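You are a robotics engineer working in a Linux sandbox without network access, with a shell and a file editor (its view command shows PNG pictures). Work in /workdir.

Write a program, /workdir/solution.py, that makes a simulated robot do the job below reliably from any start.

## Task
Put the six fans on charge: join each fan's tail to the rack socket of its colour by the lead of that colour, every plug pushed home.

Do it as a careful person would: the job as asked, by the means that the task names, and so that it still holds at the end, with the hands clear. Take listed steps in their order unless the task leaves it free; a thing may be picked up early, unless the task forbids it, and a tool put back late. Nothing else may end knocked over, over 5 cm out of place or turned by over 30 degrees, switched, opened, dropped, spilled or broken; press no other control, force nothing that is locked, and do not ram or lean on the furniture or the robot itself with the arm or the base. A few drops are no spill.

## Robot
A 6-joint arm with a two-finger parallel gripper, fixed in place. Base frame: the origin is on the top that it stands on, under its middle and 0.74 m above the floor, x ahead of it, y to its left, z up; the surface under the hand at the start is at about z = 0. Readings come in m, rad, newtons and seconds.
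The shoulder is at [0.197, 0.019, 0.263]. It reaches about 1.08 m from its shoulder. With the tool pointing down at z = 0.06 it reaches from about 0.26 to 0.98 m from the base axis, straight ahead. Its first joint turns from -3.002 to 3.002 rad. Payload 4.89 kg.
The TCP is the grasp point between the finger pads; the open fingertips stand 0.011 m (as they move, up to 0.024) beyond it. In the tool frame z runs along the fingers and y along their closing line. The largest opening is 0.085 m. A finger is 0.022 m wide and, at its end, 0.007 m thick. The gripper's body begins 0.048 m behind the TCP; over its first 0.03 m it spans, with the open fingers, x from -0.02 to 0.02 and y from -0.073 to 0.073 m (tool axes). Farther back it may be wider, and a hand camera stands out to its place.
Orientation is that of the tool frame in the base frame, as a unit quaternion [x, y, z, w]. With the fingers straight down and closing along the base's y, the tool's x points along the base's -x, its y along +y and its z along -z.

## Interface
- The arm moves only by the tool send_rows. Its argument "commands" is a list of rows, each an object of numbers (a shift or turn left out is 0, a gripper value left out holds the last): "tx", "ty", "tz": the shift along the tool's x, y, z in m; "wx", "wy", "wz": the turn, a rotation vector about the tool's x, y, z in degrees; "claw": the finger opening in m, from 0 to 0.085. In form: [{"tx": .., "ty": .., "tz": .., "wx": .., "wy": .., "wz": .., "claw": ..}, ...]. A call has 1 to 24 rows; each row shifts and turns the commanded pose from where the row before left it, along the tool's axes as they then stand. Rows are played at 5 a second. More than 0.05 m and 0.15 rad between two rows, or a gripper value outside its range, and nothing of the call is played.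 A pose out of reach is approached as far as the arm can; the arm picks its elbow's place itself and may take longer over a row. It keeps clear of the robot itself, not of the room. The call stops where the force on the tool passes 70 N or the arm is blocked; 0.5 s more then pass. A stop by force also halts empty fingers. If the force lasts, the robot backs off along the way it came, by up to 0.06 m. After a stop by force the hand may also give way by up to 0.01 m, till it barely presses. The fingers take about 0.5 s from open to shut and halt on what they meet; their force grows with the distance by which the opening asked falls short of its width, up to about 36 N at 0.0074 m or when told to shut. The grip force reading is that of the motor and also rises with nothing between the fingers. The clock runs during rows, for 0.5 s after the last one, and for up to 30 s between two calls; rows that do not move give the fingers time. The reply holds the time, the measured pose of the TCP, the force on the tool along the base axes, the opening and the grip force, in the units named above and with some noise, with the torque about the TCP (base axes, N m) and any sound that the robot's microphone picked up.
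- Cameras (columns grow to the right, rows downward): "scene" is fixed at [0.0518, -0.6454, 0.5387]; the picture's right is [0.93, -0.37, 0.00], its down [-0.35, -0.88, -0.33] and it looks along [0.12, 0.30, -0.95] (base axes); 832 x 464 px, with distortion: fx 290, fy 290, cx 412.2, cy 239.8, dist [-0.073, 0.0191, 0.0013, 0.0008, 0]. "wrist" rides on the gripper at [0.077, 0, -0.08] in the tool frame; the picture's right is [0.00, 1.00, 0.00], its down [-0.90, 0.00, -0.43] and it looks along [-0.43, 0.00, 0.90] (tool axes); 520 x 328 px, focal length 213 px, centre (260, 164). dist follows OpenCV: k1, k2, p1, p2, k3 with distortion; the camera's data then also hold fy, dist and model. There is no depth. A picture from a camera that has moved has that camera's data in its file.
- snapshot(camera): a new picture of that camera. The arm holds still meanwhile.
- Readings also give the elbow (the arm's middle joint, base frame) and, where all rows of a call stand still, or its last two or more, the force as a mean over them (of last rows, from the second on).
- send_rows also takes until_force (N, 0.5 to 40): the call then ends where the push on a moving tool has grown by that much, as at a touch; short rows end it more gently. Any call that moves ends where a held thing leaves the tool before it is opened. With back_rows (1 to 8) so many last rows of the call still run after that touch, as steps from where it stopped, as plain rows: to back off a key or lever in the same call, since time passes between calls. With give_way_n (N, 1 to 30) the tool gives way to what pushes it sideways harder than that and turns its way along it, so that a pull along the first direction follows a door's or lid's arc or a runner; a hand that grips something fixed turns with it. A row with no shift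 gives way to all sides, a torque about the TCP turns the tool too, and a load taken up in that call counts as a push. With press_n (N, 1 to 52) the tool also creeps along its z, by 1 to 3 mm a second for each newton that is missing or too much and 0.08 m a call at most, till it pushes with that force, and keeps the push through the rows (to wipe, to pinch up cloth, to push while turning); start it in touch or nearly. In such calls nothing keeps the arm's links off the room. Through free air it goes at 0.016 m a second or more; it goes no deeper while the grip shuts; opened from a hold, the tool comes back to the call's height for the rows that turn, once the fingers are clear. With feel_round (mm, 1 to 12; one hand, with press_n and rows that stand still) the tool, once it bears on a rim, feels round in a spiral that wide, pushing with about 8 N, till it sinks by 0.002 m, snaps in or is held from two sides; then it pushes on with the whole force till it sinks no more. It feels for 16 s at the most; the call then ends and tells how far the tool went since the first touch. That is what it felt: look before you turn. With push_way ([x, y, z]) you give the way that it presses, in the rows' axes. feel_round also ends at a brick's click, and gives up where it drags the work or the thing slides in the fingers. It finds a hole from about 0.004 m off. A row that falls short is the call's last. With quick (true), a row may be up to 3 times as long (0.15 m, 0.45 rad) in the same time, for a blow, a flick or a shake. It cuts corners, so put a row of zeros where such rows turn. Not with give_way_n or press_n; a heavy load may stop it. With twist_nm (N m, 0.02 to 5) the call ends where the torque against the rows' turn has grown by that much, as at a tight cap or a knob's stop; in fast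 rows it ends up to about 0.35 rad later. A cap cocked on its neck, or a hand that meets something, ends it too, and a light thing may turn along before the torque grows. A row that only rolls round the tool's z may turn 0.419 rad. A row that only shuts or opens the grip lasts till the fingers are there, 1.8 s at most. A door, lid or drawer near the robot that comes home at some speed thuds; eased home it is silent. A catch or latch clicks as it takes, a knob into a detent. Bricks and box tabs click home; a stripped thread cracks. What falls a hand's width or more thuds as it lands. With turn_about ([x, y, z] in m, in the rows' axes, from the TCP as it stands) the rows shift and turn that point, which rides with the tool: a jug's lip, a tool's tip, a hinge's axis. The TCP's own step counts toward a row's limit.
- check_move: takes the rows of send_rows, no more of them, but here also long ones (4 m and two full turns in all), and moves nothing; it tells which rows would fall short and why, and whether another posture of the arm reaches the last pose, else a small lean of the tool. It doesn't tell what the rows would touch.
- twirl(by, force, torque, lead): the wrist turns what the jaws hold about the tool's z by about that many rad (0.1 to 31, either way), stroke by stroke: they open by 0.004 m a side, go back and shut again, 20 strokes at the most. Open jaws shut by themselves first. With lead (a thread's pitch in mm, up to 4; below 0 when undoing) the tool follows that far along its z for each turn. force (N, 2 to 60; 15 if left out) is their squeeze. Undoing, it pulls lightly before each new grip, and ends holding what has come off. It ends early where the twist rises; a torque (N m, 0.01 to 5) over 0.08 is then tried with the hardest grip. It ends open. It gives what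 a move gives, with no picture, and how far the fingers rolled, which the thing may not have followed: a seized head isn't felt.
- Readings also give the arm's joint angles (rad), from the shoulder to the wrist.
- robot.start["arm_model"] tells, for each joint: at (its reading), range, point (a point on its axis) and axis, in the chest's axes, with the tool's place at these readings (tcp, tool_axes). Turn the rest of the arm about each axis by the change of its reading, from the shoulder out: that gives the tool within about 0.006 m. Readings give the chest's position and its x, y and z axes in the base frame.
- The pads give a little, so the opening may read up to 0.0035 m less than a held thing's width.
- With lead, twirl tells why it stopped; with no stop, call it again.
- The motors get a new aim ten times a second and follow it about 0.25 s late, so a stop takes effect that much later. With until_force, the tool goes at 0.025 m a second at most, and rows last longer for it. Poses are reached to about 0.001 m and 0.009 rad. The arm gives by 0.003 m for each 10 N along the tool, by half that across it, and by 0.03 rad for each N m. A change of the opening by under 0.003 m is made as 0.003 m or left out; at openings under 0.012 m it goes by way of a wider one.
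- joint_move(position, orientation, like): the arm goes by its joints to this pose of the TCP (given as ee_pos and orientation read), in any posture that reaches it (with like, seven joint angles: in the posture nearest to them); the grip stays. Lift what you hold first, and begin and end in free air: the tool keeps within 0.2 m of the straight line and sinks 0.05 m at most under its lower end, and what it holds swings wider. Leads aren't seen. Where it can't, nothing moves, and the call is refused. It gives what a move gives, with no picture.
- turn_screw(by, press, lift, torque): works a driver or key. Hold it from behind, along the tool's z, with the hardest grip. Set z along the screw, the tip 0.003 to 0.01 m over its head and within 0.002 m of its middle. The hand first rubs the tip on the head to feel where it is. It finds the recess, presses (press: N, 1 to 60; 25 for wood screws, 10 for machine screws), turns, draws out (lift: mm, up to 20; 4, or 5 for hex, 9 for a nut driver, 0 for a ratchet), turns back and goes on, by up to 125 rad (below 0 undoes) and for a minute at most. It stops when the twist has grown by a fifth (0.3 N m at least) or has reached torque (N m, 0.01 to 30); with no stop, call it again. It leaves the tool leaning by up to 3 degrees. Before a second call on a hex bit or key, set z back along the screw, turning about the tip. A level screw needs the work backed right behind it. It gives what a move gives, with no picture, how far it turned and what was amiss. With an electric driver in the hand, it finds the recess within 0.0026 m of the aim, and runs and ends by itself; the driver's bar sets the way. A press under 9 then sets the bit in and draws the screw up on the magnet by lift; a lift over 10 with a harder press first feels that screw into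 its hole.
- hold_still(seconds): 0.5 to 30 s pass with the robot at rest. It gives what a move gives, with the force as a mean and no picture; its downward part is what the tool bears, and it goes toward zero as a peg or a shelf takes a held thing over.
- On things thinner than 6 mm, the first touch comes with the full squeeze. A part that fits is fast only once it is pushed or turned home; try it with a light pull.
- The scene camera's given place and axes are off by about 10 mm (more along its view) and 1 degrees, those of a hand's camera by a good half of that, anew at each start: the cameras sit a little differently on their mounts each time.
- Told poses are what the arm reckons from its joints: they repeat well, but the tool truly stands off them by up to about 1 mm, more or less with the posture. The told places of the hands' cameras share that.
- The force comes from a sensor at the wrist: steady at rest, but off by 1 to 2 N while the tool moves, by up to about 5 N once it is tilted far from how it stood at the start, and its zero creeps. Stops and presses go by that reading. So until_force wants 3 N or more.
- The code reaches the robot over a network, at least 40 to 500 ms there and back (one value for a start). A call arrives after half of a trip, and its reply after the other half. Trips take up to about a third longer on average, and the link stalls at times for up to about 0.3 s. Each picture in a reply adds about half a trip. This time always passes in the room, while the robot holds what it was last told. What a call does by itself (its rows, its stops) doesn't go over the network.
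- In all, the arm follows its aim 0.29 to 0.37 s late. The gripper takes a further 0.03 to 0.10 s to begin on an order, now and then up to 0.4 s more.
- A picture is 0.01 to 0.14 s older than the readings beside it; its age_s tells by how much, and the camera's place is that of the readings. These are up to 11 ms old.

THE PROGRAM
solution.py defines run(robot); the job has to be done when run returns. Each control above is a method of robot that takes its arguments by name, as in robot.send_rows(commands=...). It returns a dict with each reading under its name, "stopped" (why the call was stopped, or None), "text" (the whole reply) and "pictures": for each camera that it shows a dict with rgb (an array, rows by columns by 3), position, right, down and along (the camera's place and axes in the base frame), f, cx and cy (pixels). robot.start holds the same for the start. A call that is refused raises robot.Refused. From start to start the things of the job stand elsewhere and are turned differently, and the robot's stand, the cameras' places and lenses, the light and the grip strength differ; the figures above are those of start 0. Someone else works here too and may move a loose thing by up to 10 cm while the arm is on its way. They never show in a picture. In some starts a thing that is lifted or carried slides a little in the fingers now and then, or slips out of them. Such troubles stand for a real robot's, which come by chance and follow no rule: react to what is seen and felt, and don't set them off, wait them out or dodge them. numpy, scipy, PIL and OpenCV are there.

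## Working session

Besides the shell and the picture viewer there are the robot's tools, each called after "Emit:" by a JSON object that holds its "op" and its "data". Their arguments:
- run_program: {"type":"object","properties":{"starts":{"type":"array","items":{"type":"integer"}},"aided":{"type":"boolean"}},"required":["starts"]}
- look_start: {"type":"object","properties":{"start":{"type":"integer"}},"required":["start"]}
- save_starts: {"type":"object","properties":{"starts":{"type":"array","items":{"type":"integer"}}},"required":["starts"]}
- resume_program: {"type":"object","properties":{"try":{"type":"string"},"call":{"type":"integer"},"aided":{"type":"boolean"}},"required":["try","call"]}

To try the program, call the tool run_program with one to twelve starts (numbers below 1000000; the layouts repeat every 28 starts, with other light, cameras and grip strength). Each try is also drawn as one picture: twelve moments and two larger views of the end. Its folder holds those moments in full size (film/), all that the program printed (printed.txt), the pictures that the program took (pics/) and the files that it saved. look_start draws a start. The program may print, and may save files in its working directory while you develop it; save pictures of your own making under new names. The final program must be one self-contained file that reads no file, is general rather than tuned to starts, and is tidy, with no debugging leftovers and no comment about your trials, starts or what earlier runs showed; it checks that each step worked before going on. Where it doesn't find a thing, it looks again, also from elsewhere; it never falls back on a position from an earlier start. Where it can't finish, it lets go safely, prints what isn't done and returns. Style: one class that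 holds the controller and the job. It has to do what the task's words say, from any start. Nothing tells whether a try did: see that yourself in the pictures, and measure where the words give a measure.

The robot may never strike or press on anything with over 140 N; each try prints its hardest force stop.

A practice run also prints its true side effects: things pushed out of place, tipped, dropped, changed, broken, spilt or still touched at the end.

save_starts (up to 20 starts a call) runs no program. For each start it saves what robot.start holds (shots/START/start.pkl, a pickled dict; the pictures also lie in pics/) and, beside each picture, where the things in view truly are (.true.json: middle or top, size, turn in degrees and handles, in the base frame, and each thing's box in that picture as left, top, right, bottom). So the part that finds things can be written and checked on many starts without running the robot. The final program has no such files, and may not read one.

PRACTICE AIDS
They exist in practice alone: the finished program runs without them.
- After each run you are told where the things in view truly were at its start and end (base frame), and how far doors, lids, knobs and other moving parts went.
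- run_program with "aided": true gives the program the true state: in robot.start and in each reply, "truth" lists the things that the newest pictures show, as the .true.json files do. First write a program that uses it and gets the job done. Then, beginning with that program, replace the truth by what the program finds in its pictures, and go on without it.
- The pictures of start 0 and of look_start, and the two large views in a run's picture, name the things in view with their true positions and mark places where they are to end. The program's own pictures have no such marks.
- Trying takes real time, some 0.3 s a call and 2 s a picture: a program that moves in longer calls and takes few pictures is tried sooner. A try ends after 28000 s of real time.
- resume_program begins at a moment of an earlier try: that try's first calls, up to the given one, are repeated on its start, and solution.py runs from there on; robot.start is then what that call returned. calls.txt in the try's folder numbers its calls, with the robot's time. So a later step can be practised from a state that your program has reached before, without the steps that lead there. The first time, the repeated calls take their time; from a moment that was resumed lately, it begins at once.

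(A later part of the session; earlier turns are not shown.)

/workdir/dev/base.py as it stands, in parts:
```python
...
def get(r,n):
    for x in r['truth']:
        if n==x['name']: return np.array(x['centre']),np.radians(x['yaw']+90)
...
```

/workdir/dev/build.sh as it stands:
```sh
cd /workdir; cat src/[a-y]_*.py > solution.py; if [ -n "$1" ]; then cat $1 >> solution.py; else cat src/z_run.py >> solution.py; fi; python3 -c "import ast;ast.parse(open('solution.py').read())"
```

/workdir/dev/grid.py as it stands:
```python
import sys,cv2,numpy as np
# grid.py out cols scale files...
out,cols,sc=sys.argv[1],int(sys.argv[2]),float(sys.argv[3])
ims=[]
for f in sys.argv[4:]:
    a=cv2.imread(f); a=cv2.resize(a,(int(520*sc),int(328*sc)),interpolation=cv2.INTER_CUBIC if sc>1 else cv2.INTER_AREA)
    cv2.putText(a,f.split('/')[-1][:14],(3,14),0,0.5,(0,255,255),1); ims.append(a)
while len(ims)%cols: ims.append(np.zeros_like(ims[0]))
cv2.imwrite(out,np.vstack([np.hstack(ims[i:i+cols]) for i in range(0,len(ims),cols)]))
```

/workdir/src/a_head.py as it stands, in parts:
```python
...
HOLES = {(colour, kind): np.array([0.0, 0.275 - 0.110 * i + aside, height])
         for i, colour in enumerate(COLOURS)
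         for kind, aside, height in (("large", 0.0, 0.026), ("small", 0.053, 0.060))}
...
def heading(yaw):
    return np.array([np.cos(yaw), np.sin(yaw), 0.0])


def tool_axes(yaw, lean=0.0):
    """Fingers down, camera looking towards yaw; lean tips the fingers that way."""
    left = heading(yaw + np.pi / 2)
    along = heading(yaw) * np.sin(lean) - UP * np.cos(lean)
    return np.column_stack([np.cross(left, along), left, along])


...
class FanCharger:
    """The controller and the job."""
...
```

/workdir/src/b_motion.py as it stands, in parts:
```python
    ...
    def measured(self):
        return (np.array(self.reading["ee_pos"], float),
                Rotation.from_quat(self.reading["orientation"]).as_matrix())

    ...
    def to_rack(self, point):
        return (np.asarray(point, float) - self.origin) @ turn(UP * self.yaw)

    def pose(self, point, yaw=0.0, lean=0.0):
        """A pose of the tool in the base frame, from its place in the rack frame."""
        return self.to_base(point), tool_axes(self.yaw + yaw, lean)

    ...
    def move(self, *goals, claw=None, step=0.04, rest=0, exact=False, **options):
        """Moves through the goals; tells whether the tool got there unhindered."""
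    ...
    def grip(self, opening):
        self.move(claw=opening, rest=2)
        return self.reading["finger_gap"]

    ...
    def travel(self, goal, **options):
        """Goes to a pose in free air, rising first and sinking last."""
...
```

View /workdir/runs/012_start7/film.png

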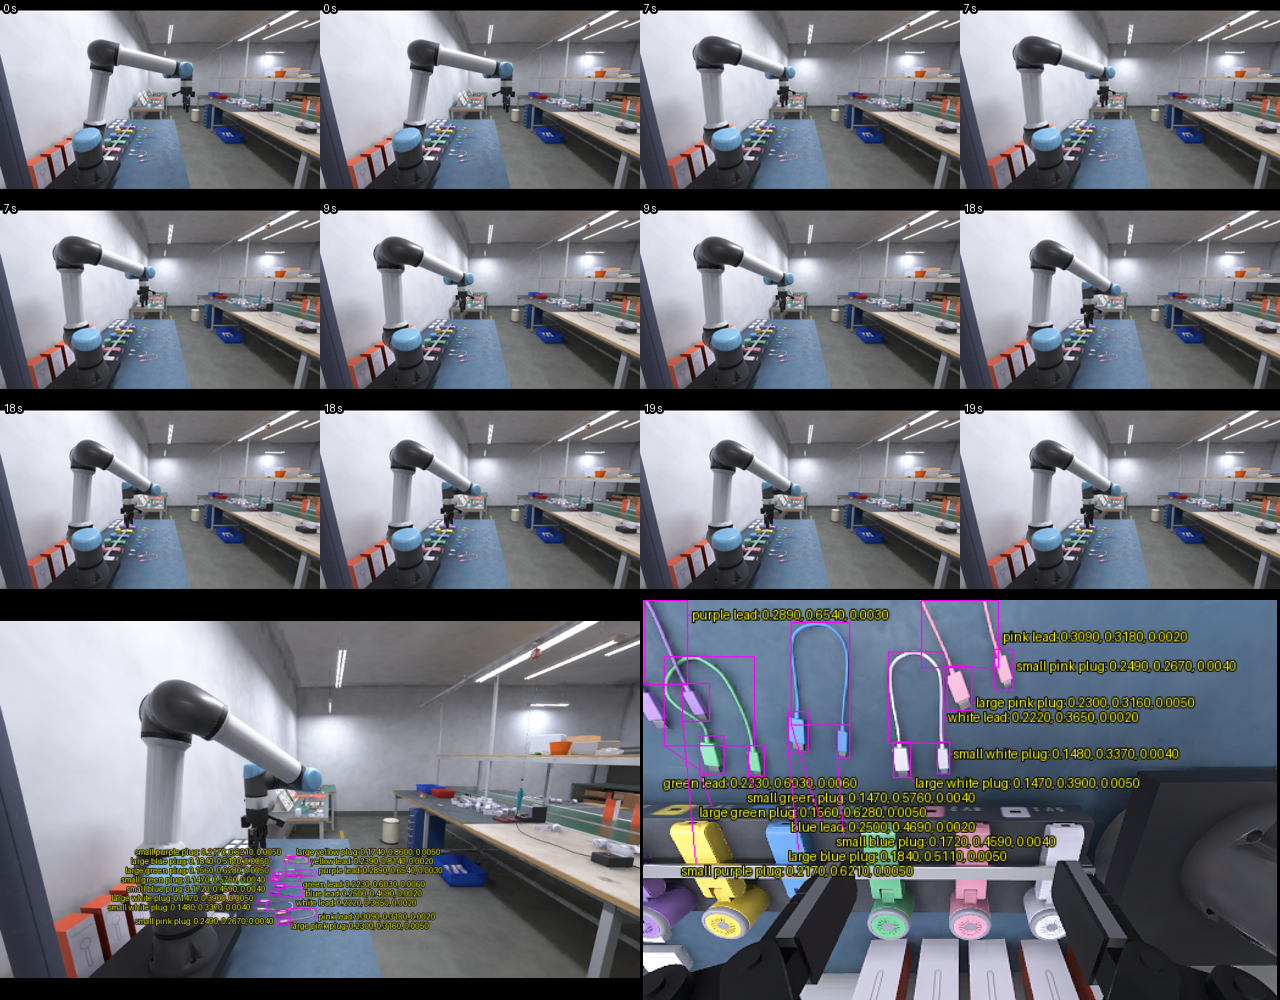

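```bash
cd /workdir
cat dev/base.py; python3 -c "
import pickle,json
L=pickle.load(open('runs/010_start0/log.pkl','rb'))
for tag,r in L:
    t=r.get('truth')
    print(tag,[ (x['name'][:11],{k:v for k,v in x.items() if k not in('name','box','size')}) for x in (t if isinstance(t,list) else sum(t.values(),[])) if 'white plug' in x['name']] if t else None)
" | cut -c1-330
```

```text
import numpy as np, pickle, time
from scipy.spatial.transform import Rotation as Rot
def frame(yaw, pitch=0.0):
    # tool -x points along yaw; pitch>0 leans the fingers forward
    f=np.array([np.cos(yaw),np.sin(yaw),0]); up=np.array([0,0,1.]); l=np.cross(up,f)
    z=-up*np.cos(pitch)+f*np.sin(pitch)
    return np.column_stack([np.cross(l,z),l,z])
class B:
    def __init__(s,robot):
        s.quiet=True; s.r=robot; s.last=robot.start; s.log=[]; s.sync()
    def sync(s):
        s.p=np.array(s.last['ee_pos']); s.R=Rot.from_quat(s.last['orientation']).as_matrix()
    def go(s,p,R=None,claw=None,step=0.045,astep=0.14,hold=0,**kw):
        p=np.array(p,float); R=s.R if R is None else R
        rv=Rot.from_matrix(s.R.T@R).as_rotvec()
        n=int(max(1,np.ceil(np.linalg.norm(p-s.p)/step),np.ceil(np.linalg.norm(rv)/astep)))
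        rows=[];Rc=s.R.copy();d=(p-s.p)/n
        for i in range(n):
            t=Rc.T@d; w=np.degrees(rv/n)
            row=dict(tx=t[0],ty=t[1],tz=t[2],wx=w[0],wy=w[1],wz=w[2])
            if claw is not None: row['claw']=claw
            rows.append({k:float(v) for k,v in row.items()}); Rc=Rc@Rot.from_rotvec(rv/n).as_matrix()
        rows+=[dict(tx=0.0)]*hold
        s.p=p;s.R=R
        for i in range(0,len(rows),24):
            t0=time.time()
            s.last=s.r.send_rows(commands=rows[i:i+24],**kw)
            L=s.last
            e=(np.array(L['ee_pos'])-p)*1000; er=Rot.from_matrix(R.T@Rot.from_quat(L['orientation']).as_matrix()).as_rotvec()
            if not s.quiet: print('go',np.round(p,4),'err',np.round(e,1),np.round(np.degrees(er),2),'F',L['contact_force'],'T',L['ft_torque'],'gap',L['finger_gap'],L['grasp_force'],'t',L['time_s'],'real %.1f'%(time.time()-t0),(L['stopped'] or '')[:20],L.get('heard',''))
            if L['stopped']: s.sync(); break
        return s.last
    def snap(s,cam='wrist',tag=''):
        t0=time.time()
        r=s.r.snapshot(camera=cam); s.log.append((tag,r)); return r
    def save(s):
        pickle.dump(s.log,open('log.pkl','wb'))
def show(r,n):
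    for x in r['truth']:
        if n in x['name'] and 'lead' not in x['name']: print('   ',x['name'],*[x[k] for k in ('centre','yaw','tilt','foot_top_z','corners') if k in x])
def get(r,n):
    for x in r['truth']:
        if n==x['name']: return np.array(x['centre']),np.radians(x['yaw']+90)
def F(a): return np.array([np.cos(a),np.sin(a),0])
def grab(b,c,a,op=0.032,back=0.006):
    c=np.array([c[0],c[1],0])-back*F(a)
    b.go(c+[0,0,0.12],frame(a),claw=op)
    b.go(c+[0,0,0.0245])
    b.go(b.p,claw=0.0,hold=1)
    return c
 [('small white', {'centre': [0.26, -0.376, 0.004], 'yaw': -81.0, 'tilt': 90, 'foot_top_z': [0.0, 0.008]}), ('large white', {'centre': [0.268, -0.428, 0.005], 'yaw': -81.0, 'tilt': 90, 'foot_top_z': [0.0, 0.009]})]
 [('small white', {'centre': [0.254, -0.252, 0.035], 'yaw': 68.0, 'tilt': 2, 'foot_top_z': [0.015, 0.056]}), ('large white', {'centre': [0.332, -0.238, 0.25], 'yaw': -89.0, 'tilt': 90, 'foot_top_z': [0.245, 0.255]})]
 [('small white', {'centre': [0.247, -0.238, 0.013], 'yaw': 9.0, 'tilt': 62, 'foot_top_z': [-0.003, 0.028]}), ('large white', {'centre': [0.284, -0.283, 0.139], 'yaw': -89.0, 'tilt': 90, 'foot_top_z': [0.135, 0.144]})]
 [('small white', {'centre': [0.245, -0.243, 0.007], 'yaw': -71.0, 'tilt': 90, 'foot_top_z': [0.0, 0.014]}), ('large white', {'centre': [0.278, -0.282, 0.025], 'yaw': -89.0, 'tilt': 90, 'foot_top_z': [0.021, 0.03]})]
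 [('small white', {'centre': [0.248, -0.241, 0.004], 'yaw': -84.0, 'tilt': 90, 'foot_top_z': [0.0, 0.008]}), ('large white', {'centre': [0.283, -0.283, 0.027], 'yaw': -89.0, 'tilt': 92, 'foot_top_z': [0.021, 0.032]})]
 [('small white', {'centre': [0.251, -0.238, 0.004], 'yaw': -85.0, 'tilt': 90, 'foot_top_z': [0.0, 0.008]}), ('large white', {'centre': [0.298, -0.283, 0.026], 'yaw': -89.0, 'tilt': 91, 'foot_top_z': [0.021, 0.031]})]
 [('small white', {'centre': [0.251, -0.238, 0.004], 'yaw': -85.0, 'tilt': 90, 'foot_top_z': [0.0, 0.008]}), ('large white', {'centre': [0.298, -0.283, 0.026], 'yaw': -89.0, 'tilt': 91, 'foot_top_z': [0.021, 0.031]})]
 [('small white', {'centre': [0.28, -0.231, 0.06], 'yaw': -89.0, 'tilt': 90, 'foot_top_z': [0.056, 0.064]}), ('large white', {'centre': [0.298, -0.283, 0.026], 'yaw': -89.0, 'tilt': 91, 'foot_top_z': [0.021, 0.031]})]
 [('small white', {'centre': [0.287, -0.23, 0.059], 'yaw': -89.0, 'tilt': 96, 'foot_top_z': [0.053, 0.066]}), ('large white', {'centre': [0.298, -0.283, 0.026], 'yaw': -89.0, 'tilt': 90, 'foot_top_z': [0.022, 0.031]})]
 [('small white', {'centre': [0.298, -0.23, 0.059], 'yaw': -89.0, 'tilt': 95, 'foot_top_z': [0.053, 0.065]}), ('large white', {'centre': [0.298, -0.283, 0.026], 'yaw': -89.0, 'tilt': 90, 'foot_top_z': [0.022, 0.031]})]
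 [('small white', {'centre': [0.298, -0.23, 0.059], 'yaw': -89.0, 'tilt': 96, 'foot_top_z': [0.053, 0.065]}), ('large white', {'centre': [0.298, -0.283, 0.026], 'yaw': -89.0, 'tilt': 90, 'foot_top_z': [0.022, 0.031]})]
 [('small white', {'centre': [0.298, -0.23, 0.059], 'yaw': -89.0, 'tilt': 96, 'foot_top_z': [0.053, 0.065]}), ('large white', {'centre': [0.298, -0.283, 0.026], 'yaw': -89.0, 'tilt': 90, 'foot_top_z': [0.022, 0.031]})]
```

```bash
cd /workdir && cat > dev/t_flip.py <<'E'

import pickle
def run(robot):
    d=FanCharger(robot); log=[]
    d.origin,d.yaw=np.array([0.3149,-0.5574,0.0]),np.radians(0.7)
    d.mount=np.r_[np.array([-1.13,-3.41,4.52])/1e3,np.radians([-0.424,0.501,0.042])]
    def snap(tag):
        r=robot.snapshot(camera='wrist'); log.append((tag,r)); out={}
        for x in r['truth']:
            if 'purple plug' in x['name']:
                out[x['name'].split()[0]]=(d.to_rack(x['centre']),np.radians(x['yaw']+90)-d.yaw)
                print(tag,x['name'][:5],d.to_rack(x['centre']).round(3),round(x['yaw']+90),x['tilt'],x['foot_top_z'],end=' | ')
        print(d.reading['contact_force'],d.reading['finger_gap'])
        return out
    d.travel(d.pose((-0.12,-0.18,0.14)),claw=0.032)
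    c,a=snap('above')['large']
    L=0.45
    g=np.array([c[0],c[1],0.008])-0.008*heading(a)   # contact point
    def at(g,yaw,lean):
        ax=tool_axes(yaw,lean); return d.pose(g-0.016*ax[:,2],yaw,lean)
    d.travel(at(g+(0,0,0.05),a,L)); d.move(at(g+(0,0,0.0035),a,L),step=0.01,until_force=8); d.grip(0.0); snap('grip')
    s=np.array([-0.15,-0.16,0])
    d.move(at(g+(0,0,0.12),a,L),at(s+(0,0,0.14),-1.6,0),at(s+(0,0,0.14),-3.1,0)); snap('turned')
    print(d.move(at(s+(0,0,0.14),-3.1,-1.4),at(s+(0,0,0.05),-3.1,-1.4))); snap('nose')
    for z,l in ((0.032,-1.4),(0.027,-1.3),(0.022,-1.0),(0.017,-0.7),(0.012,-0.3),(0.008,0.0)):
        print(d.move(at(s+(0,0,z),-3.1,l),step=0.01)); snap('z%.3f'%z)
    d.grip(0.03); d.travel(d.pose(s+(0,0,0.12),-3.1)); snap('rel'); d.travel(d.pose(s+(0.03,0,0.12),0)); 
    c,a=snap('above2')['large']
    g=np.array([c[0],c[1],0.0245])-0.006*heading(a)
    d.travel(d.pose(g,a),claw=0.032); d.grip(0.0); snap('grip2')
    h=HOLES['yellow','large']+(0,0,0.020)
    d.move(d.pose(g+(0,0,0.05),a),d.pose(h+(-0.05,0,0.03)),d.pose(h+(-0.04,0,0))); snap('pre')
    print(d.move(d.pose(h+(-0.008,0,0)),step=0.002,until_force=34),d.reading.get('heard')); snap('in')
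    d.grip(0.03); d.travel(d.pose(h+(-0.04,0,0.08))); snap('end')
    pickle.dump(log,open('log.pkl','wb'))
E
bash dev/build.sh dev/t_flip.py
```

```text
(no output)
```

Emit:
{"op": "run_program", "data": {"starts": [0], "aided": true}}

```text
start 0: the program crashed; ended at 3 s after 2 calls; force stops 0; side effects: none; picture: runs/013_start0/film.png
truly, at the start (base frame, m): white lead middle [0.19, -0.413, 0.002]; small white plug middle [0.26, -0.376, 0.004], turned -81.0 degrees; large white plug middle [0.268, -0.428, 0.005], turned -81.0 degrees; pink lead middle [0.153, -0.26, 0.002]; small pink plug middle [0.228, -0.234, 0.004], turned -90.0 degrees; large pink plug middle [0.227, -0.287, 0.005], turned -90.0 degrees; green lead middle [0.174, -0.566, 0.002]; small green plug middle [0.253, -0.561, 0.004], turned -105.0 degrees; large green plug middle [0.239, -0.612, 0.005], turned -105.0 degrees; blue lead middle [0.185, -0.498, 0.002]; small blue plug middle [0.257, -0.467, 0.004], turned -86.0 degrees; large blue plug middle [0.261, -0.52, 0.005], turned -86.0 degrees; yellow lead middle [0.158, -0.871, 0.002]; small yellow plug middle [0.231, -0.841, 0.004], turned -86.0 degrees; large yellow plug middle [0.234, -0.894, 0.005], turned -86.0 degrees; purple lead middle [0.122, -0.734, 0.002]
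truly, at the end (base frame, m): large white plug middle [0.268, -0.428, 0.005], turned -81.0 degrees; green lead middle [0.174, -0.566, 0.002]; small green plug middle [0.253, -0.561, 0.004], turned -105.0 degrees; large green plug middle [0.239, -0.612, 0.005], turned -105.0 degrees; blue lead middle [0.185, -0.498, 0.002]; small blue plug middle [0.257, -0.467, 0.004], turned -86.0 degrees; large blue plug middle [0.261, -0.52, 0.005], turned -86.0 degrees; yellow lead middle [0.158, -0.871, 0.002]; small yellow plug middle [0.231, -0.841, 0.004], turned -86.0 degrees; large yellow plug middle [0.234, -0.894, 0.005], turned -86.0 degrees; purple lead middle [0.122, -0.734, 0.002]; small purple plug middle [0.187, -0.689, 0.004], turned -74.0 degrees; large purple plug middle [0.201, -0.74, 0.005], turned -74.0 degrees; charging rack middle [0.406, -0.528, 0.042], turned -89.0 degrees
[-0.2, 0.4, -0.1] 0.032
Traceback (most recent call last):
  File "solution.py", line 415, in run
    c,a=snap('above')['large']
        ~~~~~~~~~~~~~^^^^^^^^^
KeyError: 'large'
```

```bash
cd /workdir && sed -i "s/    c,a=snap('above')\['large'\]/    snap('above'); c,a=d.to_rack([0.201,-0.74,0.005]),np.radians(15.3)/" dev/t_flip.py && sed -i "s/    c,a=snap('above2')\['large'\]/    pickle.dump(log,open('log.pkl','wb')); c,a=snap('above2')['large']/" dev/t_flip.py && bash dev/build.sh dev/t_flip.py; ls runs/013_start0/pics
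```

```text
000_scene.json
000_scene.png
000_wrist.json
000_wrist.png
002_wrist.json
002_wrist.png
```

Emit:
{"op": "run_program", "data": {"starts": [0], "aided": true}}

```text
start 0: the program crashed; ended at 49 s after 28 calls; force stops 0; side effects: none; picture: runs/014_start0/film.png
truly, at the start (base frame, m): white lead middle [0.19, -0.413, 0.002]; small white plug middle [0.26, -0.376, 0.004], turned -81.0 degrees; large white plug middle [0.268, -0.428, 0.005], turned -81.0 degrees; pink lead middle [0.153, -0.26, 0.002]; small pink plug middle [0.228, -0.234, 0.004], turned -90.0 degrees; large pink plug middle [0.227, -0.287, 0.005], turned -90.0 degrees; green lead middle [0.174, -0.566, 0.002]; small green plug middle [0.253, -0.561, 0.004], turned -105.0 degrees; large green plug middle [0.239, -0.612, 0.005], turned -105.0 degrees; blue lead middle [0.185, -0.498, 0.002]; small blue plug middle [0.257, -0.467, 0.004], turned -86.0 degrees; large blue plug middle [0.261, -0.52, 0.005], turned -86.0 degrees; yellow lead middle [0.158, -0.871, 0.002]; small yellow plug middle [0.231, -0.841, 0.004], turned -86.0 degrees; large yellow plug middle [0.234, -0.894, 0.005], turned -86.0 degrees; purple lead middle [0.122, -0.734, 0.002]
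truly, at the end (base frame, m): small white plug middle [0.26, -0.376, 0.004], turned -81.0 degrees; large white plug middle [0.268, -0.428, 0.005], turned -81.0 degrees; green lead middle [0.174, -0.566, 0.002]; small green plug middle [0.253, -0.561, 0.004], turned -105.0 degrees; large green plug middle [0.239, -0.612, 0.005], turned -105.0 degrees; blue lead middle [0.185, -0.498, 0.002]; small blue plug middle [0.257, -0.467, 0.004], turned -86.0 degrees; large blue plug middle [0.261, -0.52, 0.005], turned -86.0 degrees; yellow lead middle [0.158, -0.871, 0.002]; small yellow plug middle [0.231, -0.841, 0.004], turned -85.0 degrees; large yellow plug middle [0.234, -0.894, 0.005], turned -86.0 degrees; purple lead middle [0.217, -0.807, 0.009]; small purple plug middle [0.22, -0.738, 0.004], turned -14.0 degrees; large purple plug middle [0.198, -0.739, 0.009], turned 38.0 degrees; charging rack middle [0.406, -0.528, 0.042], turned -89.0 degrees
[-0.2, 0.4, -0.1] 0.032
[-0.5, -1.5, 4.1] 0.0179
[-0.2, 0.3, 0.3] 0.0179
True
[-0.5, -2.9, 6.4] 0.0179
True
[1.6, -0.9, 11.2] 0.0179
True
[2.9, 0.4, 21.4] 0.0179
True
[-1.6, 0.9, 26.9] 0.0179
True
[-3.8, 4.0, 30.1] 0.0179
True
[-5.4, 3.3, 31.1] 0.0179
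True
[-1.6, 7.9, 38.1] 0.0179
[-0.1, 0.5, 0.4] 0.0296
[-0.6, -0.1, 0.5] 0.0296
Traceback (most recent call last):
  File "solution.py", line 427, in run
    pickle.dump(log,open('log.pkl','wb')); c,a=snap('above2')['large']
                                               ~~~~~~~~~~~~~~^^^^^^^^^
KeyError: 'large'
```

```bash
cd /workdir && python3 dev/grid.py dev/a.png 4 0.75 $(ls runs/014_start0/pics/*wrist.png | tail -12); python3 -c "
import pickle
L=pickle.load(open('runs/014_start0/log.pkl','rb'))
print([x['name'] for x in L[0][1]['truth']]);print([x['name'] for x in L[-1][1]['truth']])"
```

```text
['white lead', 'small white plug', 'large white plug', 'pink lead', 'small pink plug', 'large pink plug', 'green lead', 'small green plug', 'large green plug', 'blue lead', 'small blue plug', 'large blue plug', 'yellow lead', 'small yellow plug', 'large yellow plug', 'purple lead']
['white lead', 'small white plug', 'large white plug', 'pink lead', 'small pink plug', 'large pink plug', 'green lead', 'small green plug', 'large green plug', 'blue lead', 'small blue plug', 'large blue plug', 'yellow lead', 'small yellow plug', 'large yellow plug', 'purple lead']
```

View /workdir/dev/a.png

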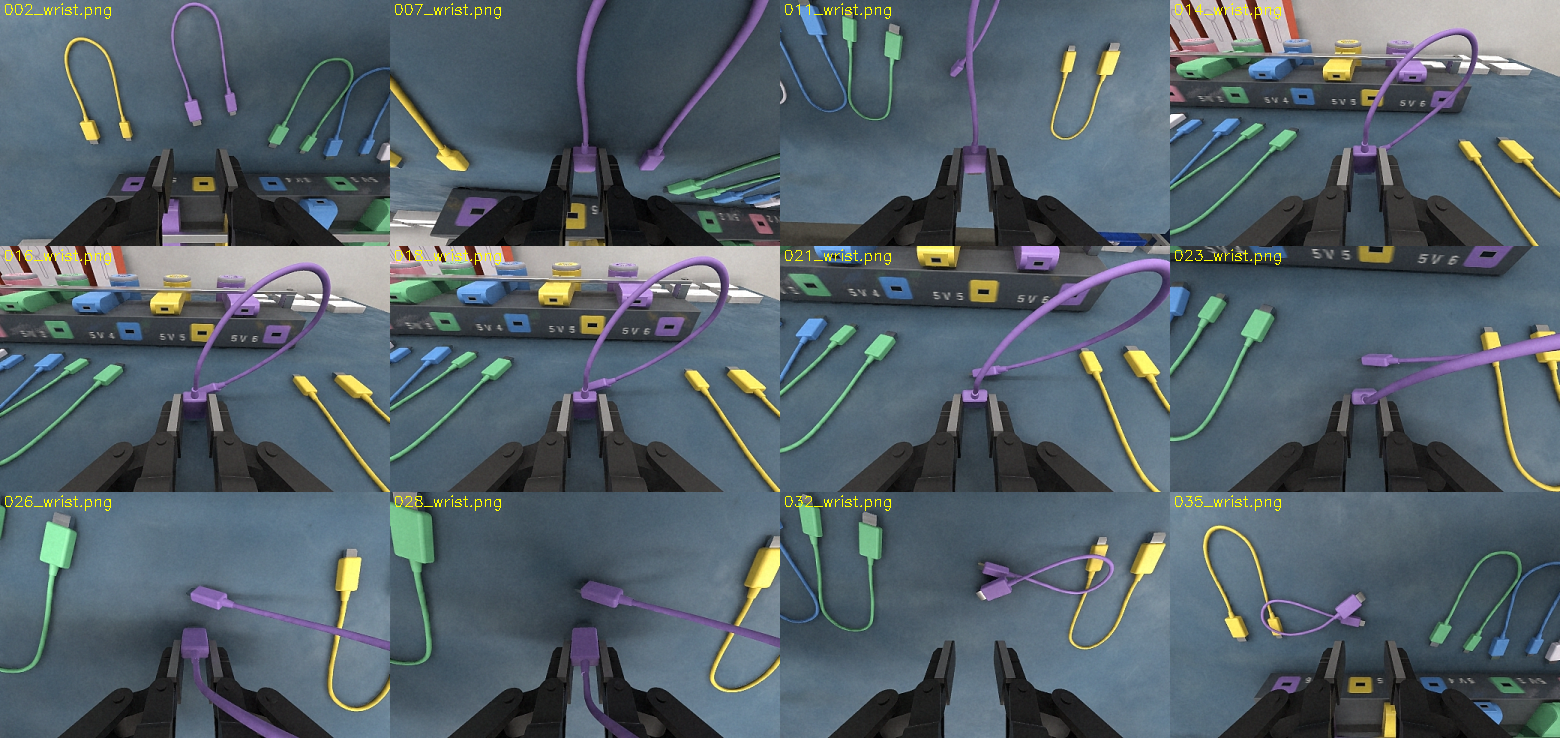

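```bash
cd /workdir && python3 -c "
import pickle,numpy as np
from scipy.spatial.transform import Rotation as R
L=pickle.load(open('runs/014_start0/log.pkl','rb'))
for t,r in L:
    a=R.from_quat(r['orientation']).as_matrix()
    print(t,np.round(r['ee_pos'],4),'lean',round(float(np.arcsin(-a[2,0]*1)),2),r['contact_force'],r['ft_torque'])
"; cat runs/014_start0/calls.txt | cut -c1-100 | tail -22
```

```text
7 16.1 s send_rows
8 18.5 s send_rows
9 19.0 s snapshot
10 22.9 s send_rows
11 23.3 s snapshot
12 24.8 s send_rows
13 25.2 s snapshot
14 26.7 s send_rows
15 27.2 s snapshot
16 29.4 s send_rows
17 29.7 s snapshot
18 31.9 s send_rows
19 32.2 s snapshot
20 34.6 s send_rows
21 35.0 s snapshot
22 37.2 s send_rows
23 37.7 s snapshot
24 40.7 s send_rows
25 42.4 s send_rows
26 42.7 s snapshot
27 48.7 s send_rows
28 49.0 s snapshotTraceback (most recent call last):
  File "<string>", line 6, in <module>
    a=R.from_quat(r['orientation']).as_matrix()
                  ~^^^^^^^^^^^^^^^
KeyError: 'orientation'
```

```bash
cd /workdir && cat > dev/t_flip2.py <<'E'

def run(robot):
    d=FanCharger(robot)
    d.origin,d.yaw=np.array([0.3149,-0.5574,0.0]),np.radians(0.7)
    def snap(tag):
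        robot.snapshot(camera='wrist'); print(tag,d.to_rack(d.reading['ee_pos']).round(4),d.reading['contact_force'],d.reading['finger_gap'],d.reading.get('heard'),d.reading['stopped'])
    s=np.array([-0.15,-0.16,0])
    d.aim,d.aim_axes=d.measured()
    d.move(d.pose(s+(0,0,0.0245),-3.1),claw=0.0192,rest=3); snap('loose')
    d.grip(0.0); snap('shut')
    h=HOLES['yellow','large']+(0,0,0.020)
    d.move(d.pose(s+(0,0,0.06),-3.1),d.pose(h+(-0.06,0,0),-np.pi)); snap('pre')
    d.move(d.pose(h+(-0.045,0,0),-np.pi)); snap('pre2')
    d.move(d.pose(h+(-0.008,0,0),-np.pi),step=0.002,until_force=34); snap('in')
    d.grip(0.03); snap('open'); d.travel(d.pose(h+(-0.04,0,0.08),-np.pi)); snap('end');d.travel(d.pose(h+(-0.04,0,0.08),-1.5)); snap('end')
E
bash dev/build.sh dev/t_flip2.py
```

```text
(no output)
```

Emit:
{"op": "resume_program", "data": {"try": "runs/014_start0", "call": 22, "aided": true}}

```text
start 0: the program ran to its end; ended at 60 s after 16 calls; force stops 1, the hardest at 70 N; side effects: none; picture: runs/015_start0/film.png
truly, at the start (base frame, m): white lead middle [0.19, -0.413, 0.002]; small white plug middle [0.26, -0.376, 0.004], turned -81.0 degrees; large white plug middle [0.268, -0.428, 0.005], turned -81.0 degrees; pink lead middle [0.153, -0.26, 0.002]; small pink plug middle [0.228, -0.234, 0.004], turned -90.0 degrees; large pink plug middle [0.227, -0.287, 0.005], turned -90.0 degrees; green lead middle [0.174, -0.566, 0.002]; small green plug middle [0.253, -0.561, 0.004], turned -105.0 degrees; large green plug middle [0.239, -0.612, 0.005], turned -105.0 degrees; blue lead middle [0.185, -0.498, 0.002]; small blue plug middle [0.257, -0.467, 0.004], turned -86.0 degrees; large blue plug middle [0.261, -0.52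, 0.005], turned -86.0 degrees; yellow lead middle [0.158, -0.871, 0.002]; small yellow plug middle [0.231, -0.841, 0.004], turned -86.0 degrees; large yellow plug middle [0.234, -0.894, 0.005], turned -86.0 degrees; purple lead middle [0.122, -0.734, 0.002]
truly, at the end (base frame, m): white lead middle [0.19, -0.413, 0.002]; pink lead middle [0.153, -0.26, 0.002]; large green plug middle [0.239, -0.612, 0.005], turned -105.0 degrees; blue lead middle [0.185, -0.498, 0.002]; yellow lead middle [0.158, -0.871, 0.002]; small yellow plug middle [0.231, -0.84, 0.004], turned -87.0 degrees; large yellow plug middle [0.234, -0.894, 0.005], turned -86.0 degrees; purple lead middle [0.177, -0.81, 0.008]; small purple plug middle [0.202, -0.736, 0.004], turned 177.0 degrees; large purple plug middle [0.166, -0.737, 0.005], turned 161.0 degrees; charging rack middle [0.406, -0.528, 0.042], turned -89.0 degrees; lead packet middle [0.549, -0.878, 0.008], turned -95.0 degrees; lead packet middle [0.55, -0.987, 0.008], turned -94.0 degrees; lead packet middle [0.635, -0.878, 0.008], turned -91.0 degrees; boxed fan middle [0.627, -0.448, 0.091], turned -87.0 degrees
loose [-0.1514 -0.1602  0.0236] [1.4, 0.4, 7.0] 0.0268 None stopped in row 2: the force on the tool passed its limit at 70 N (the readings are from after the stop); the commanded pose is now the measured one
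shut [-0.1517 -0.1607  0.0239] [0.5, -0.9, 5.4] 0.0 None None
pre [-0.062  -0.1651  0.046 ] [-0.5, 0.6, 0.9] 0.0 None None
pre2 [-0.0458 -0.1649  0.0461] [-0.2, -0.1, 0.4] 0.0 None None
in [-0.0109 -0.165   0.0466] [-7.2, 0.4, 1.4] 0.0 None None
open [-0.0108 -0.165   0.0466] [-0.6, 0.8, 0.9] 0.03 None None
end [-0.0393 -0.1649  0.1262] [0.3, 0.2, 0.4] 0.03 None None
end [-0.0399 -0.1647  0.1259] [-0.2, 0.5, 0.4] 0.03 None None
```

```bash
cd /workdir && sed -i "s/    d.aim,d.aim_axes=d.measured()/    d.aim,d.aim_axes=d.pose(s+(0,0,0.024),-3.1); print(d.to_rack(d.reading['ee_pos']))/; s/d.move(d.pose(s+(0,0,0.0245),-3.1),claw=0.0192,rest=3); snap('loose')/d.move(d.pose(s+(0,0,0.030),-3.1)); snap('eased'); d.move(claw=0.0185,rest=3); snap('loose0'); d.move(d.pose(s+(0,0,0.0245),-3.1),step=0.002,rest=2); snap('loose')/" dev/t_flip2.py && bash dev/build.sh dev/t_flip2.py
```

```text
(no output)
```

Emit:
{"op": "resume_program", "data": {"try": "runs/014_start0", "call": 22, "aided": true}}

```text
start 0: the program ran to its end; ended at 69 s after 20 calls; force stops 0; side effects: none; picture: runs/016_start0/film.png
truly, at the start (base frame, m): white lead middle [0.19, -0.413, 0.002]; small white plug middle [0.26, -0.376, 0.004], turned -81.0 degrees; large white plug middle [0.268, -0.428, 0.005], turned -81.0 degrees; pink lead middle [0.153, -0.26, 0.002]; small pink plug middle [0.228, -0.234, 0.004], turned -90.0 degrees; large pink plug middle [0.227, -0.287, 0.005], turned -90.0 degrees; green lead middle [0.174, -0.566, 0.002]; small green plug middle [0.253, -0.561, 0.004], turned -105.0 degrees; large green plug middle [0.239, -0.612, 0.005], turned -105.0 degrees; blue lead middle [0.185, -0.498, 0.002]; small blue plug middle [0.257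, -0.467, 0.004], turned -86.0 degrees; large blue plug middle [0.261, -0.52, 0.005], turned -86.0 degrees; yellow lead middle [0.158, -0.871, 0.002]; small yellow plug middle [0.231, -0.841, 0.004], turned -86.0 degrees; large yellow plug middle [0.234, -0.894, 0.005], turned -86.0 degrees; purple lead middle [0.122, -0.734, 0.002]
truly, at the end (base frame, m): white lead middle [0.19, -0.413, 0.002]; pink lead middle [0.153, -0.26, 0.002]; green lead middle [0.174, -0.566, 0.002]; large green plug middle [0.239, -0.612, 0.005], turned -105.0 degrees; blue lead middle [0.185, -0.498, 0.002]; yellow lead middle [0.158, -0.871, 0.002]; small yellow plug middle [0.231, -0.841, 0.004], turned -86.0 degrees; large yellow plug middle [0.234, -0.894, 0.005], turned -86.0 degrees; purple lead middle [0.172, -0.809, 0.009]; small purple plug middle [0.201, -0.735, 0.004], turned 174.0 degrees; large purple plug middle [0.167, -0.737, 0.005], turned 154.0 degrees; charging rack middle [0.406, -0.528, 0.042], turned -89.0 degrees; lead packet middle [0.549, -0.878, 0.008], turned -95.0 degrees; lead packet middle [0.55, -0.987, 0.008], turned -94.0 degrees; lead packet middle [0.635, -0.878, 0.008], turned -91.0 degrees; boxed fan middle [0.627, -0.448, 0.091], turned -87.0 degrees
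[-0.15169364 -0.16225887  0.0393    ]
eased [-0.1516 -0.1623  0.0392] [-1.0, 1.0, 24.9] 0.0179 None None
loose0 [-0.1524 -0.1626  0.0391] [0.3, -0.5, 1.0] 0.0189 None None
loose [-0.1494 -0.1594  0.0241] [-2.3, 2.1, 19.4] 0.0189 None None
shut [-0.148  -0.1591  0.0237] [-0.4, 4.2, 19.6] 0.0 None None
pre [-0.0576 -0.1635  0.0349] [-0.5, 0.5, 1.1] 0.0 None None
pre2 [-0.0462 -0.1644  0.0462] [-0.5, 0.4, 0.4] 0.0 None None
in [-0.0105 -0.1652  0.0462] [-10.0, 2.3, 1.6] 0.0 None None
open [-0.0105 -0.1651  0.0461] [-4.1, -1.0, 0.6] 0.0296 None None
end [-0.0379 -0.1644  0.1257] [0.3, 0.8, 0.7] 0.03 None None
end [-0.0388 -0.1649  0.1261] [0.2, 0.9, 1.1] 0.03 None None
```

```bash
cd /workdir && python3 dev/grid.py dev/a.png 4 0.75 $(ls runs/016_start0/pics/*wrist.png | tail -10)
```

```text
(no output)
```

View /workdir/dev/a.png

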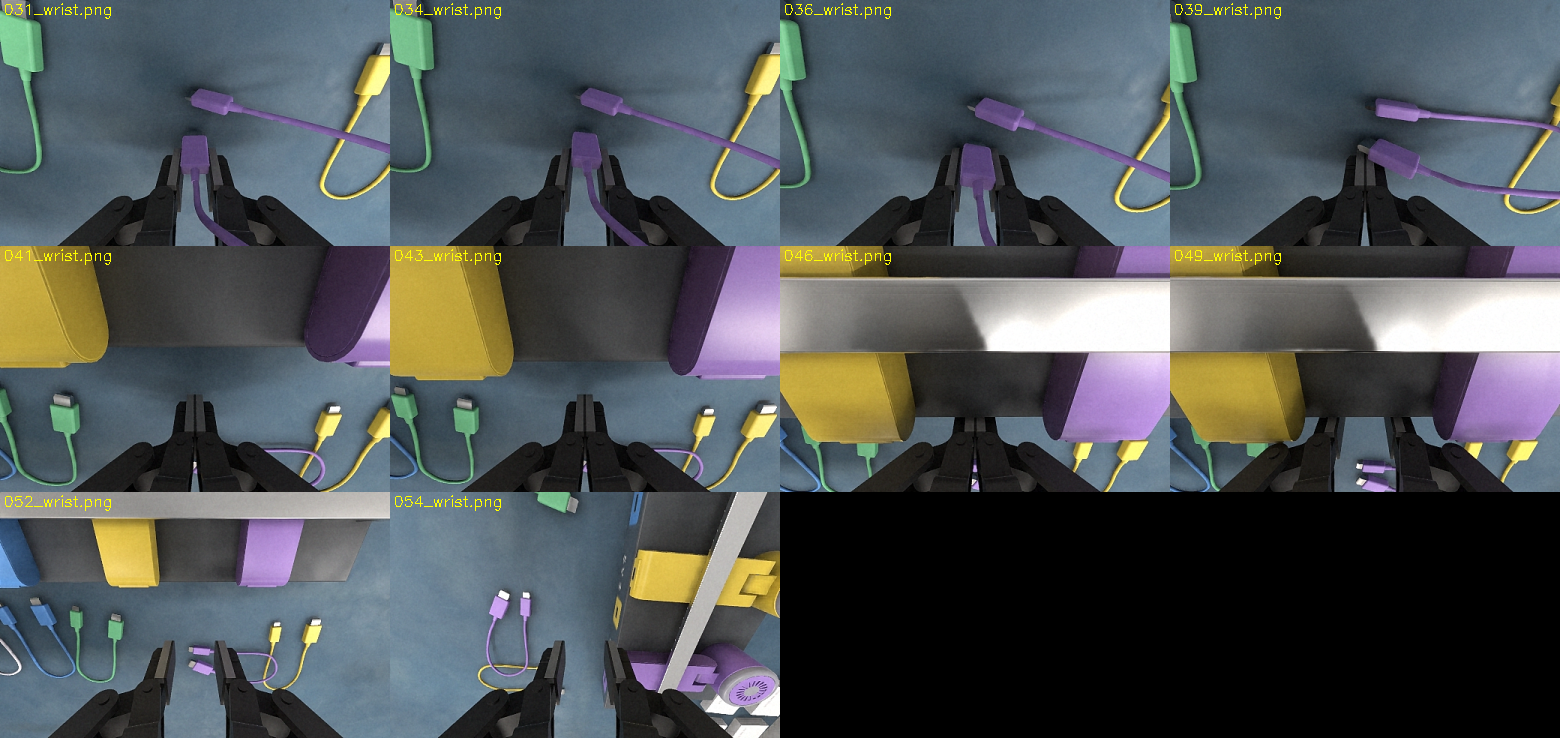

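```bash
cd /workdir && cat > dev/t_flip3.py <<'E'

def run(robot):
    d=FanCharger(robot)
    d.origin,d.yaw=np.array([0.3149,-0.5574,0.0]),np.radians(0.7)
    def snap(tag):
        robot.snapshot(camera='wrist'); print(tag,d.to_rack(d.reading['ee_pos']).round(4),d.reading['contact_force'],d.reading['finger_gap'],d.reading.get('heard'),d.reading['stopped'])
    c,a=d.to_rack([0.167,-0.737,0.005]),np.radians(154-90-0.7)
    g=np.array([c[0],c[1],0.0245])-0.006*heading(a)
    d.travel(d.pose(g+(0,0,0.06)+0.03*heading(a),a),claw=0.03); snap('over')
    d.travel(d.pose(g,a),claw=0.03); snap('at'); d.grip(0.0); snap('grip')
    h=HOLES['yellow','large']+(0,0,0.020)
    d.move(d.pose(g+(0,0,0.15),a),d.pose(h+(-0.06,0,0.13)),d.pose(h+(-0.04,0,0))); snap('pre')
    d.move(d.pose(h+(-0.008,0,0)),step=0.002,until_force=34); snap('in')
    d.grip(0.03); d.travel(d.pose(h+(-0.04,0,0.08))); snap('end')
E
bash dev/build.sh dev/t_flip3.py
```

```text
(no output)
```

Emit:
{"op": "resume_program", "data": {"try": "runs/016_start0", "call": 41, "aided": true}}

```text
start 0: the program ran to its end; ended at 93 s after 13 calls; force stops 0; side effects: none; picture: runs/017_start0/film.png
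truly, at the start (base frame, m): white lead middle [0.19, -0.413, 0.002]; small white plug middle [0.26, -0.376, 0.004], turned -81.0 degrees; large white plug middle [0.268, -0.428, 0.005], turned -81.0 degrees; pink lead middle [0.153, -0.26, 0.002]; small pink plug middle [0.228, -0.234, 0.004], turned -90.0 degrees; large pink plug middle [0.227, -0.287, 0.005], turned -90.0 degrees; green lead middle [0.174, -0.566, 0.002]; small green plug middle [0.253, -0.561, 0.004], turned -105.0 degrees; large green plug middle [0.239, -0.612, 0.005], turned -105.0 degrees; blue lead middle [0.185, -0.498, 0.002]; small blue plug middle [0.257, -0.467, 0.004], turned -86.0 degrees; large blue plug middle [0.261, -0.52, 0.005], turned -86.0 degrees; yellow lead middle [0.158, -0.871, 0.002]; small yellow plug middle [0.231, -0.841, 0.004], turned -86.0 degrees; large yellow plug middle [0.234, -0.894, 0.005], turned -86.0 degrees; purple lead middle [0.122, -0.734, 0.002]
truly, at the end (base frame, m): white lead middle [0.19, -0.413, 0.002]; pink lead middle [0.153, -0.26, 0.002]; small pink plug middle [0.228, -0.234, 0.004], turned -90.0 degrees; large pink plug middle [0.227, -0.287, 0.005], turned -90.0 degrees; green lead middle [0.174, -0.566, 0.002]; small green plug middle [0.253, -0.561, 0.004], turned -105.0 degrees; large green plug middle [0.239, -0.612, 0.005], turned -105.0 degrees; blue lead middle [0.185, -0.498, 0.002]; small blue plug middle [0.257, -0.467, 0.004], turned -86.0 degrees; large blue plug middle [0.261, -0.52, 0.005], turned -86.0 degrees; yellow lead middle [0.158, -0.871, 0.002]; small yellow plug middle [0.231, -0.841, 0.004], turned -86.0 degrees; large yellow plug middle [0.234, -0.894, 0.005], turned -86.0 degrees; purple lead middle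 [0.256, -0.767, 0.039]; small purple plug middle [0.215, -0.74, 0.007], turned -137.0 degrees; large purple plug middle [0.303, -0.723, 0.027], turned 91.0 degrees
over [-0.1394 -0.156   0.0848] [-0.2, 0.5, 1.4] 0.03 None None
at [-0.1529 -0.1831  0.025 ] [-0.5, 0.1, 0.8] 0.03 None None
grip [-0.1529 -0.1826  0.0253] [-0.4, 0.5, 1.3] 0.0179 None None
pre [-0.0402 -0.1655  0.0466] [-0.1, 0.3, 1.2] 0.0179 None None
in [-0.0192 -0.1658  0.0474] [-31.2, 4.1, 5.1] 0.0179 snap None
end [-0.0299 -0.164   0.125 ] [0.1, 0.3, 1.0] 0.03 None None
```

```bash
cd /workdir && python3 dev/grid.py dev/a.png 3 1 $(ls runs/017_start0/pics/*wrist.png | tail -6)
```

```text
(no output)
```

View /workdir/dev/a.png

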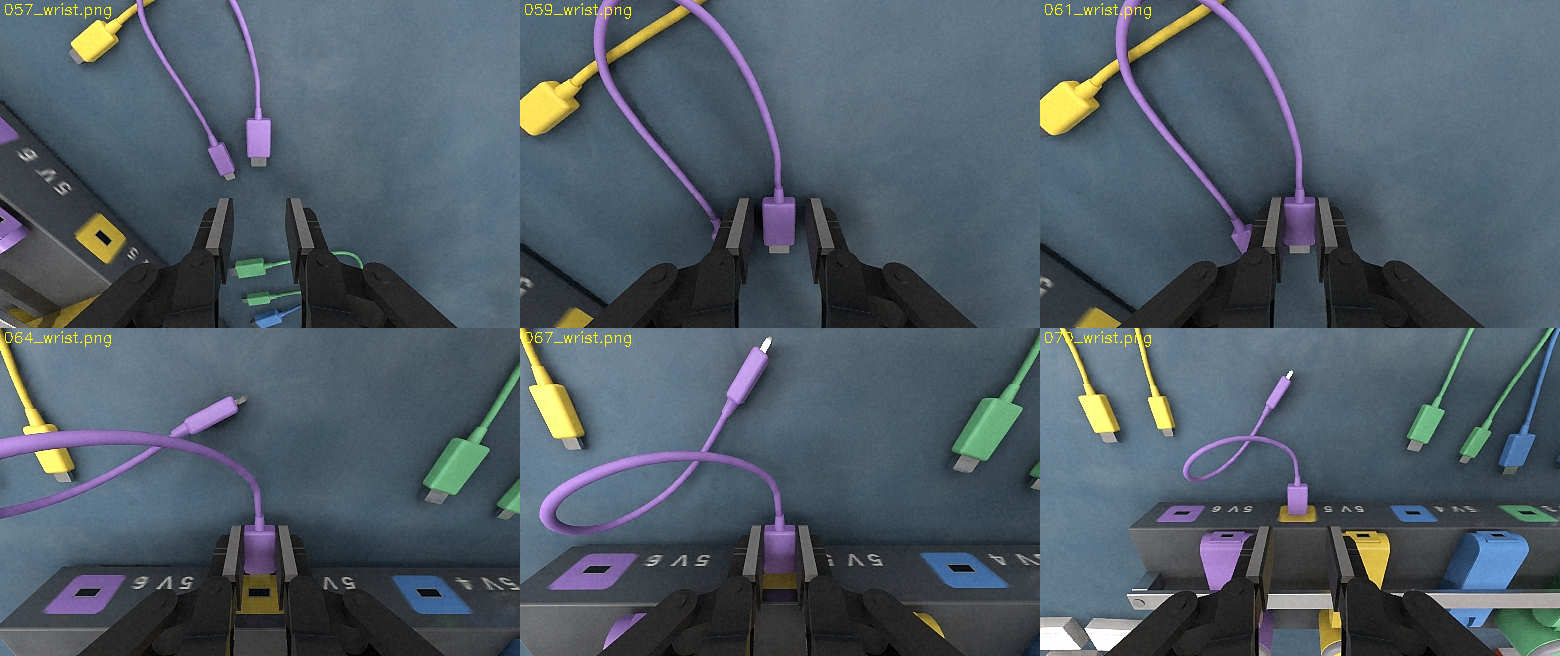

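```bash
cd /workdir
ls runs/011_start15/pics | grep png | tr '\n' ' '; python3 - <<'E'
import pickle,cv2,numpy as np
ims=[]
for s in (5,7,12,15,20,26):
    L=pickle.load(open(f'runs/011_start{s}/log.pkl','rb'))
    V=L['views'][L['n']:]
    ims.append(np.hstack([V[i].rgb for i in (1,4,7)]))
cv2.imwrite('dev/a.png',np.vstack(ims[:3])[...,::-1]);cv2.imwrite('dev/b.png',np.vstack(ims[3:])[...,::-1])
E
```

```text
000_scene.png 000_wrist.png 002_wrist.png 003_scene.png 005_wrist.png 007_wrist.png 010_wrist.png 012_wrist.png 015_wrist.png 017_wrist.png 019_wrist.png 022_wrist.png 024_wrist.png 026_wrist.png 029_wrist.png 031_wrist.png 033_wrist.png 036_wrist.png 038_wrist.png 040_wrist.png 043_wrist.png 
```

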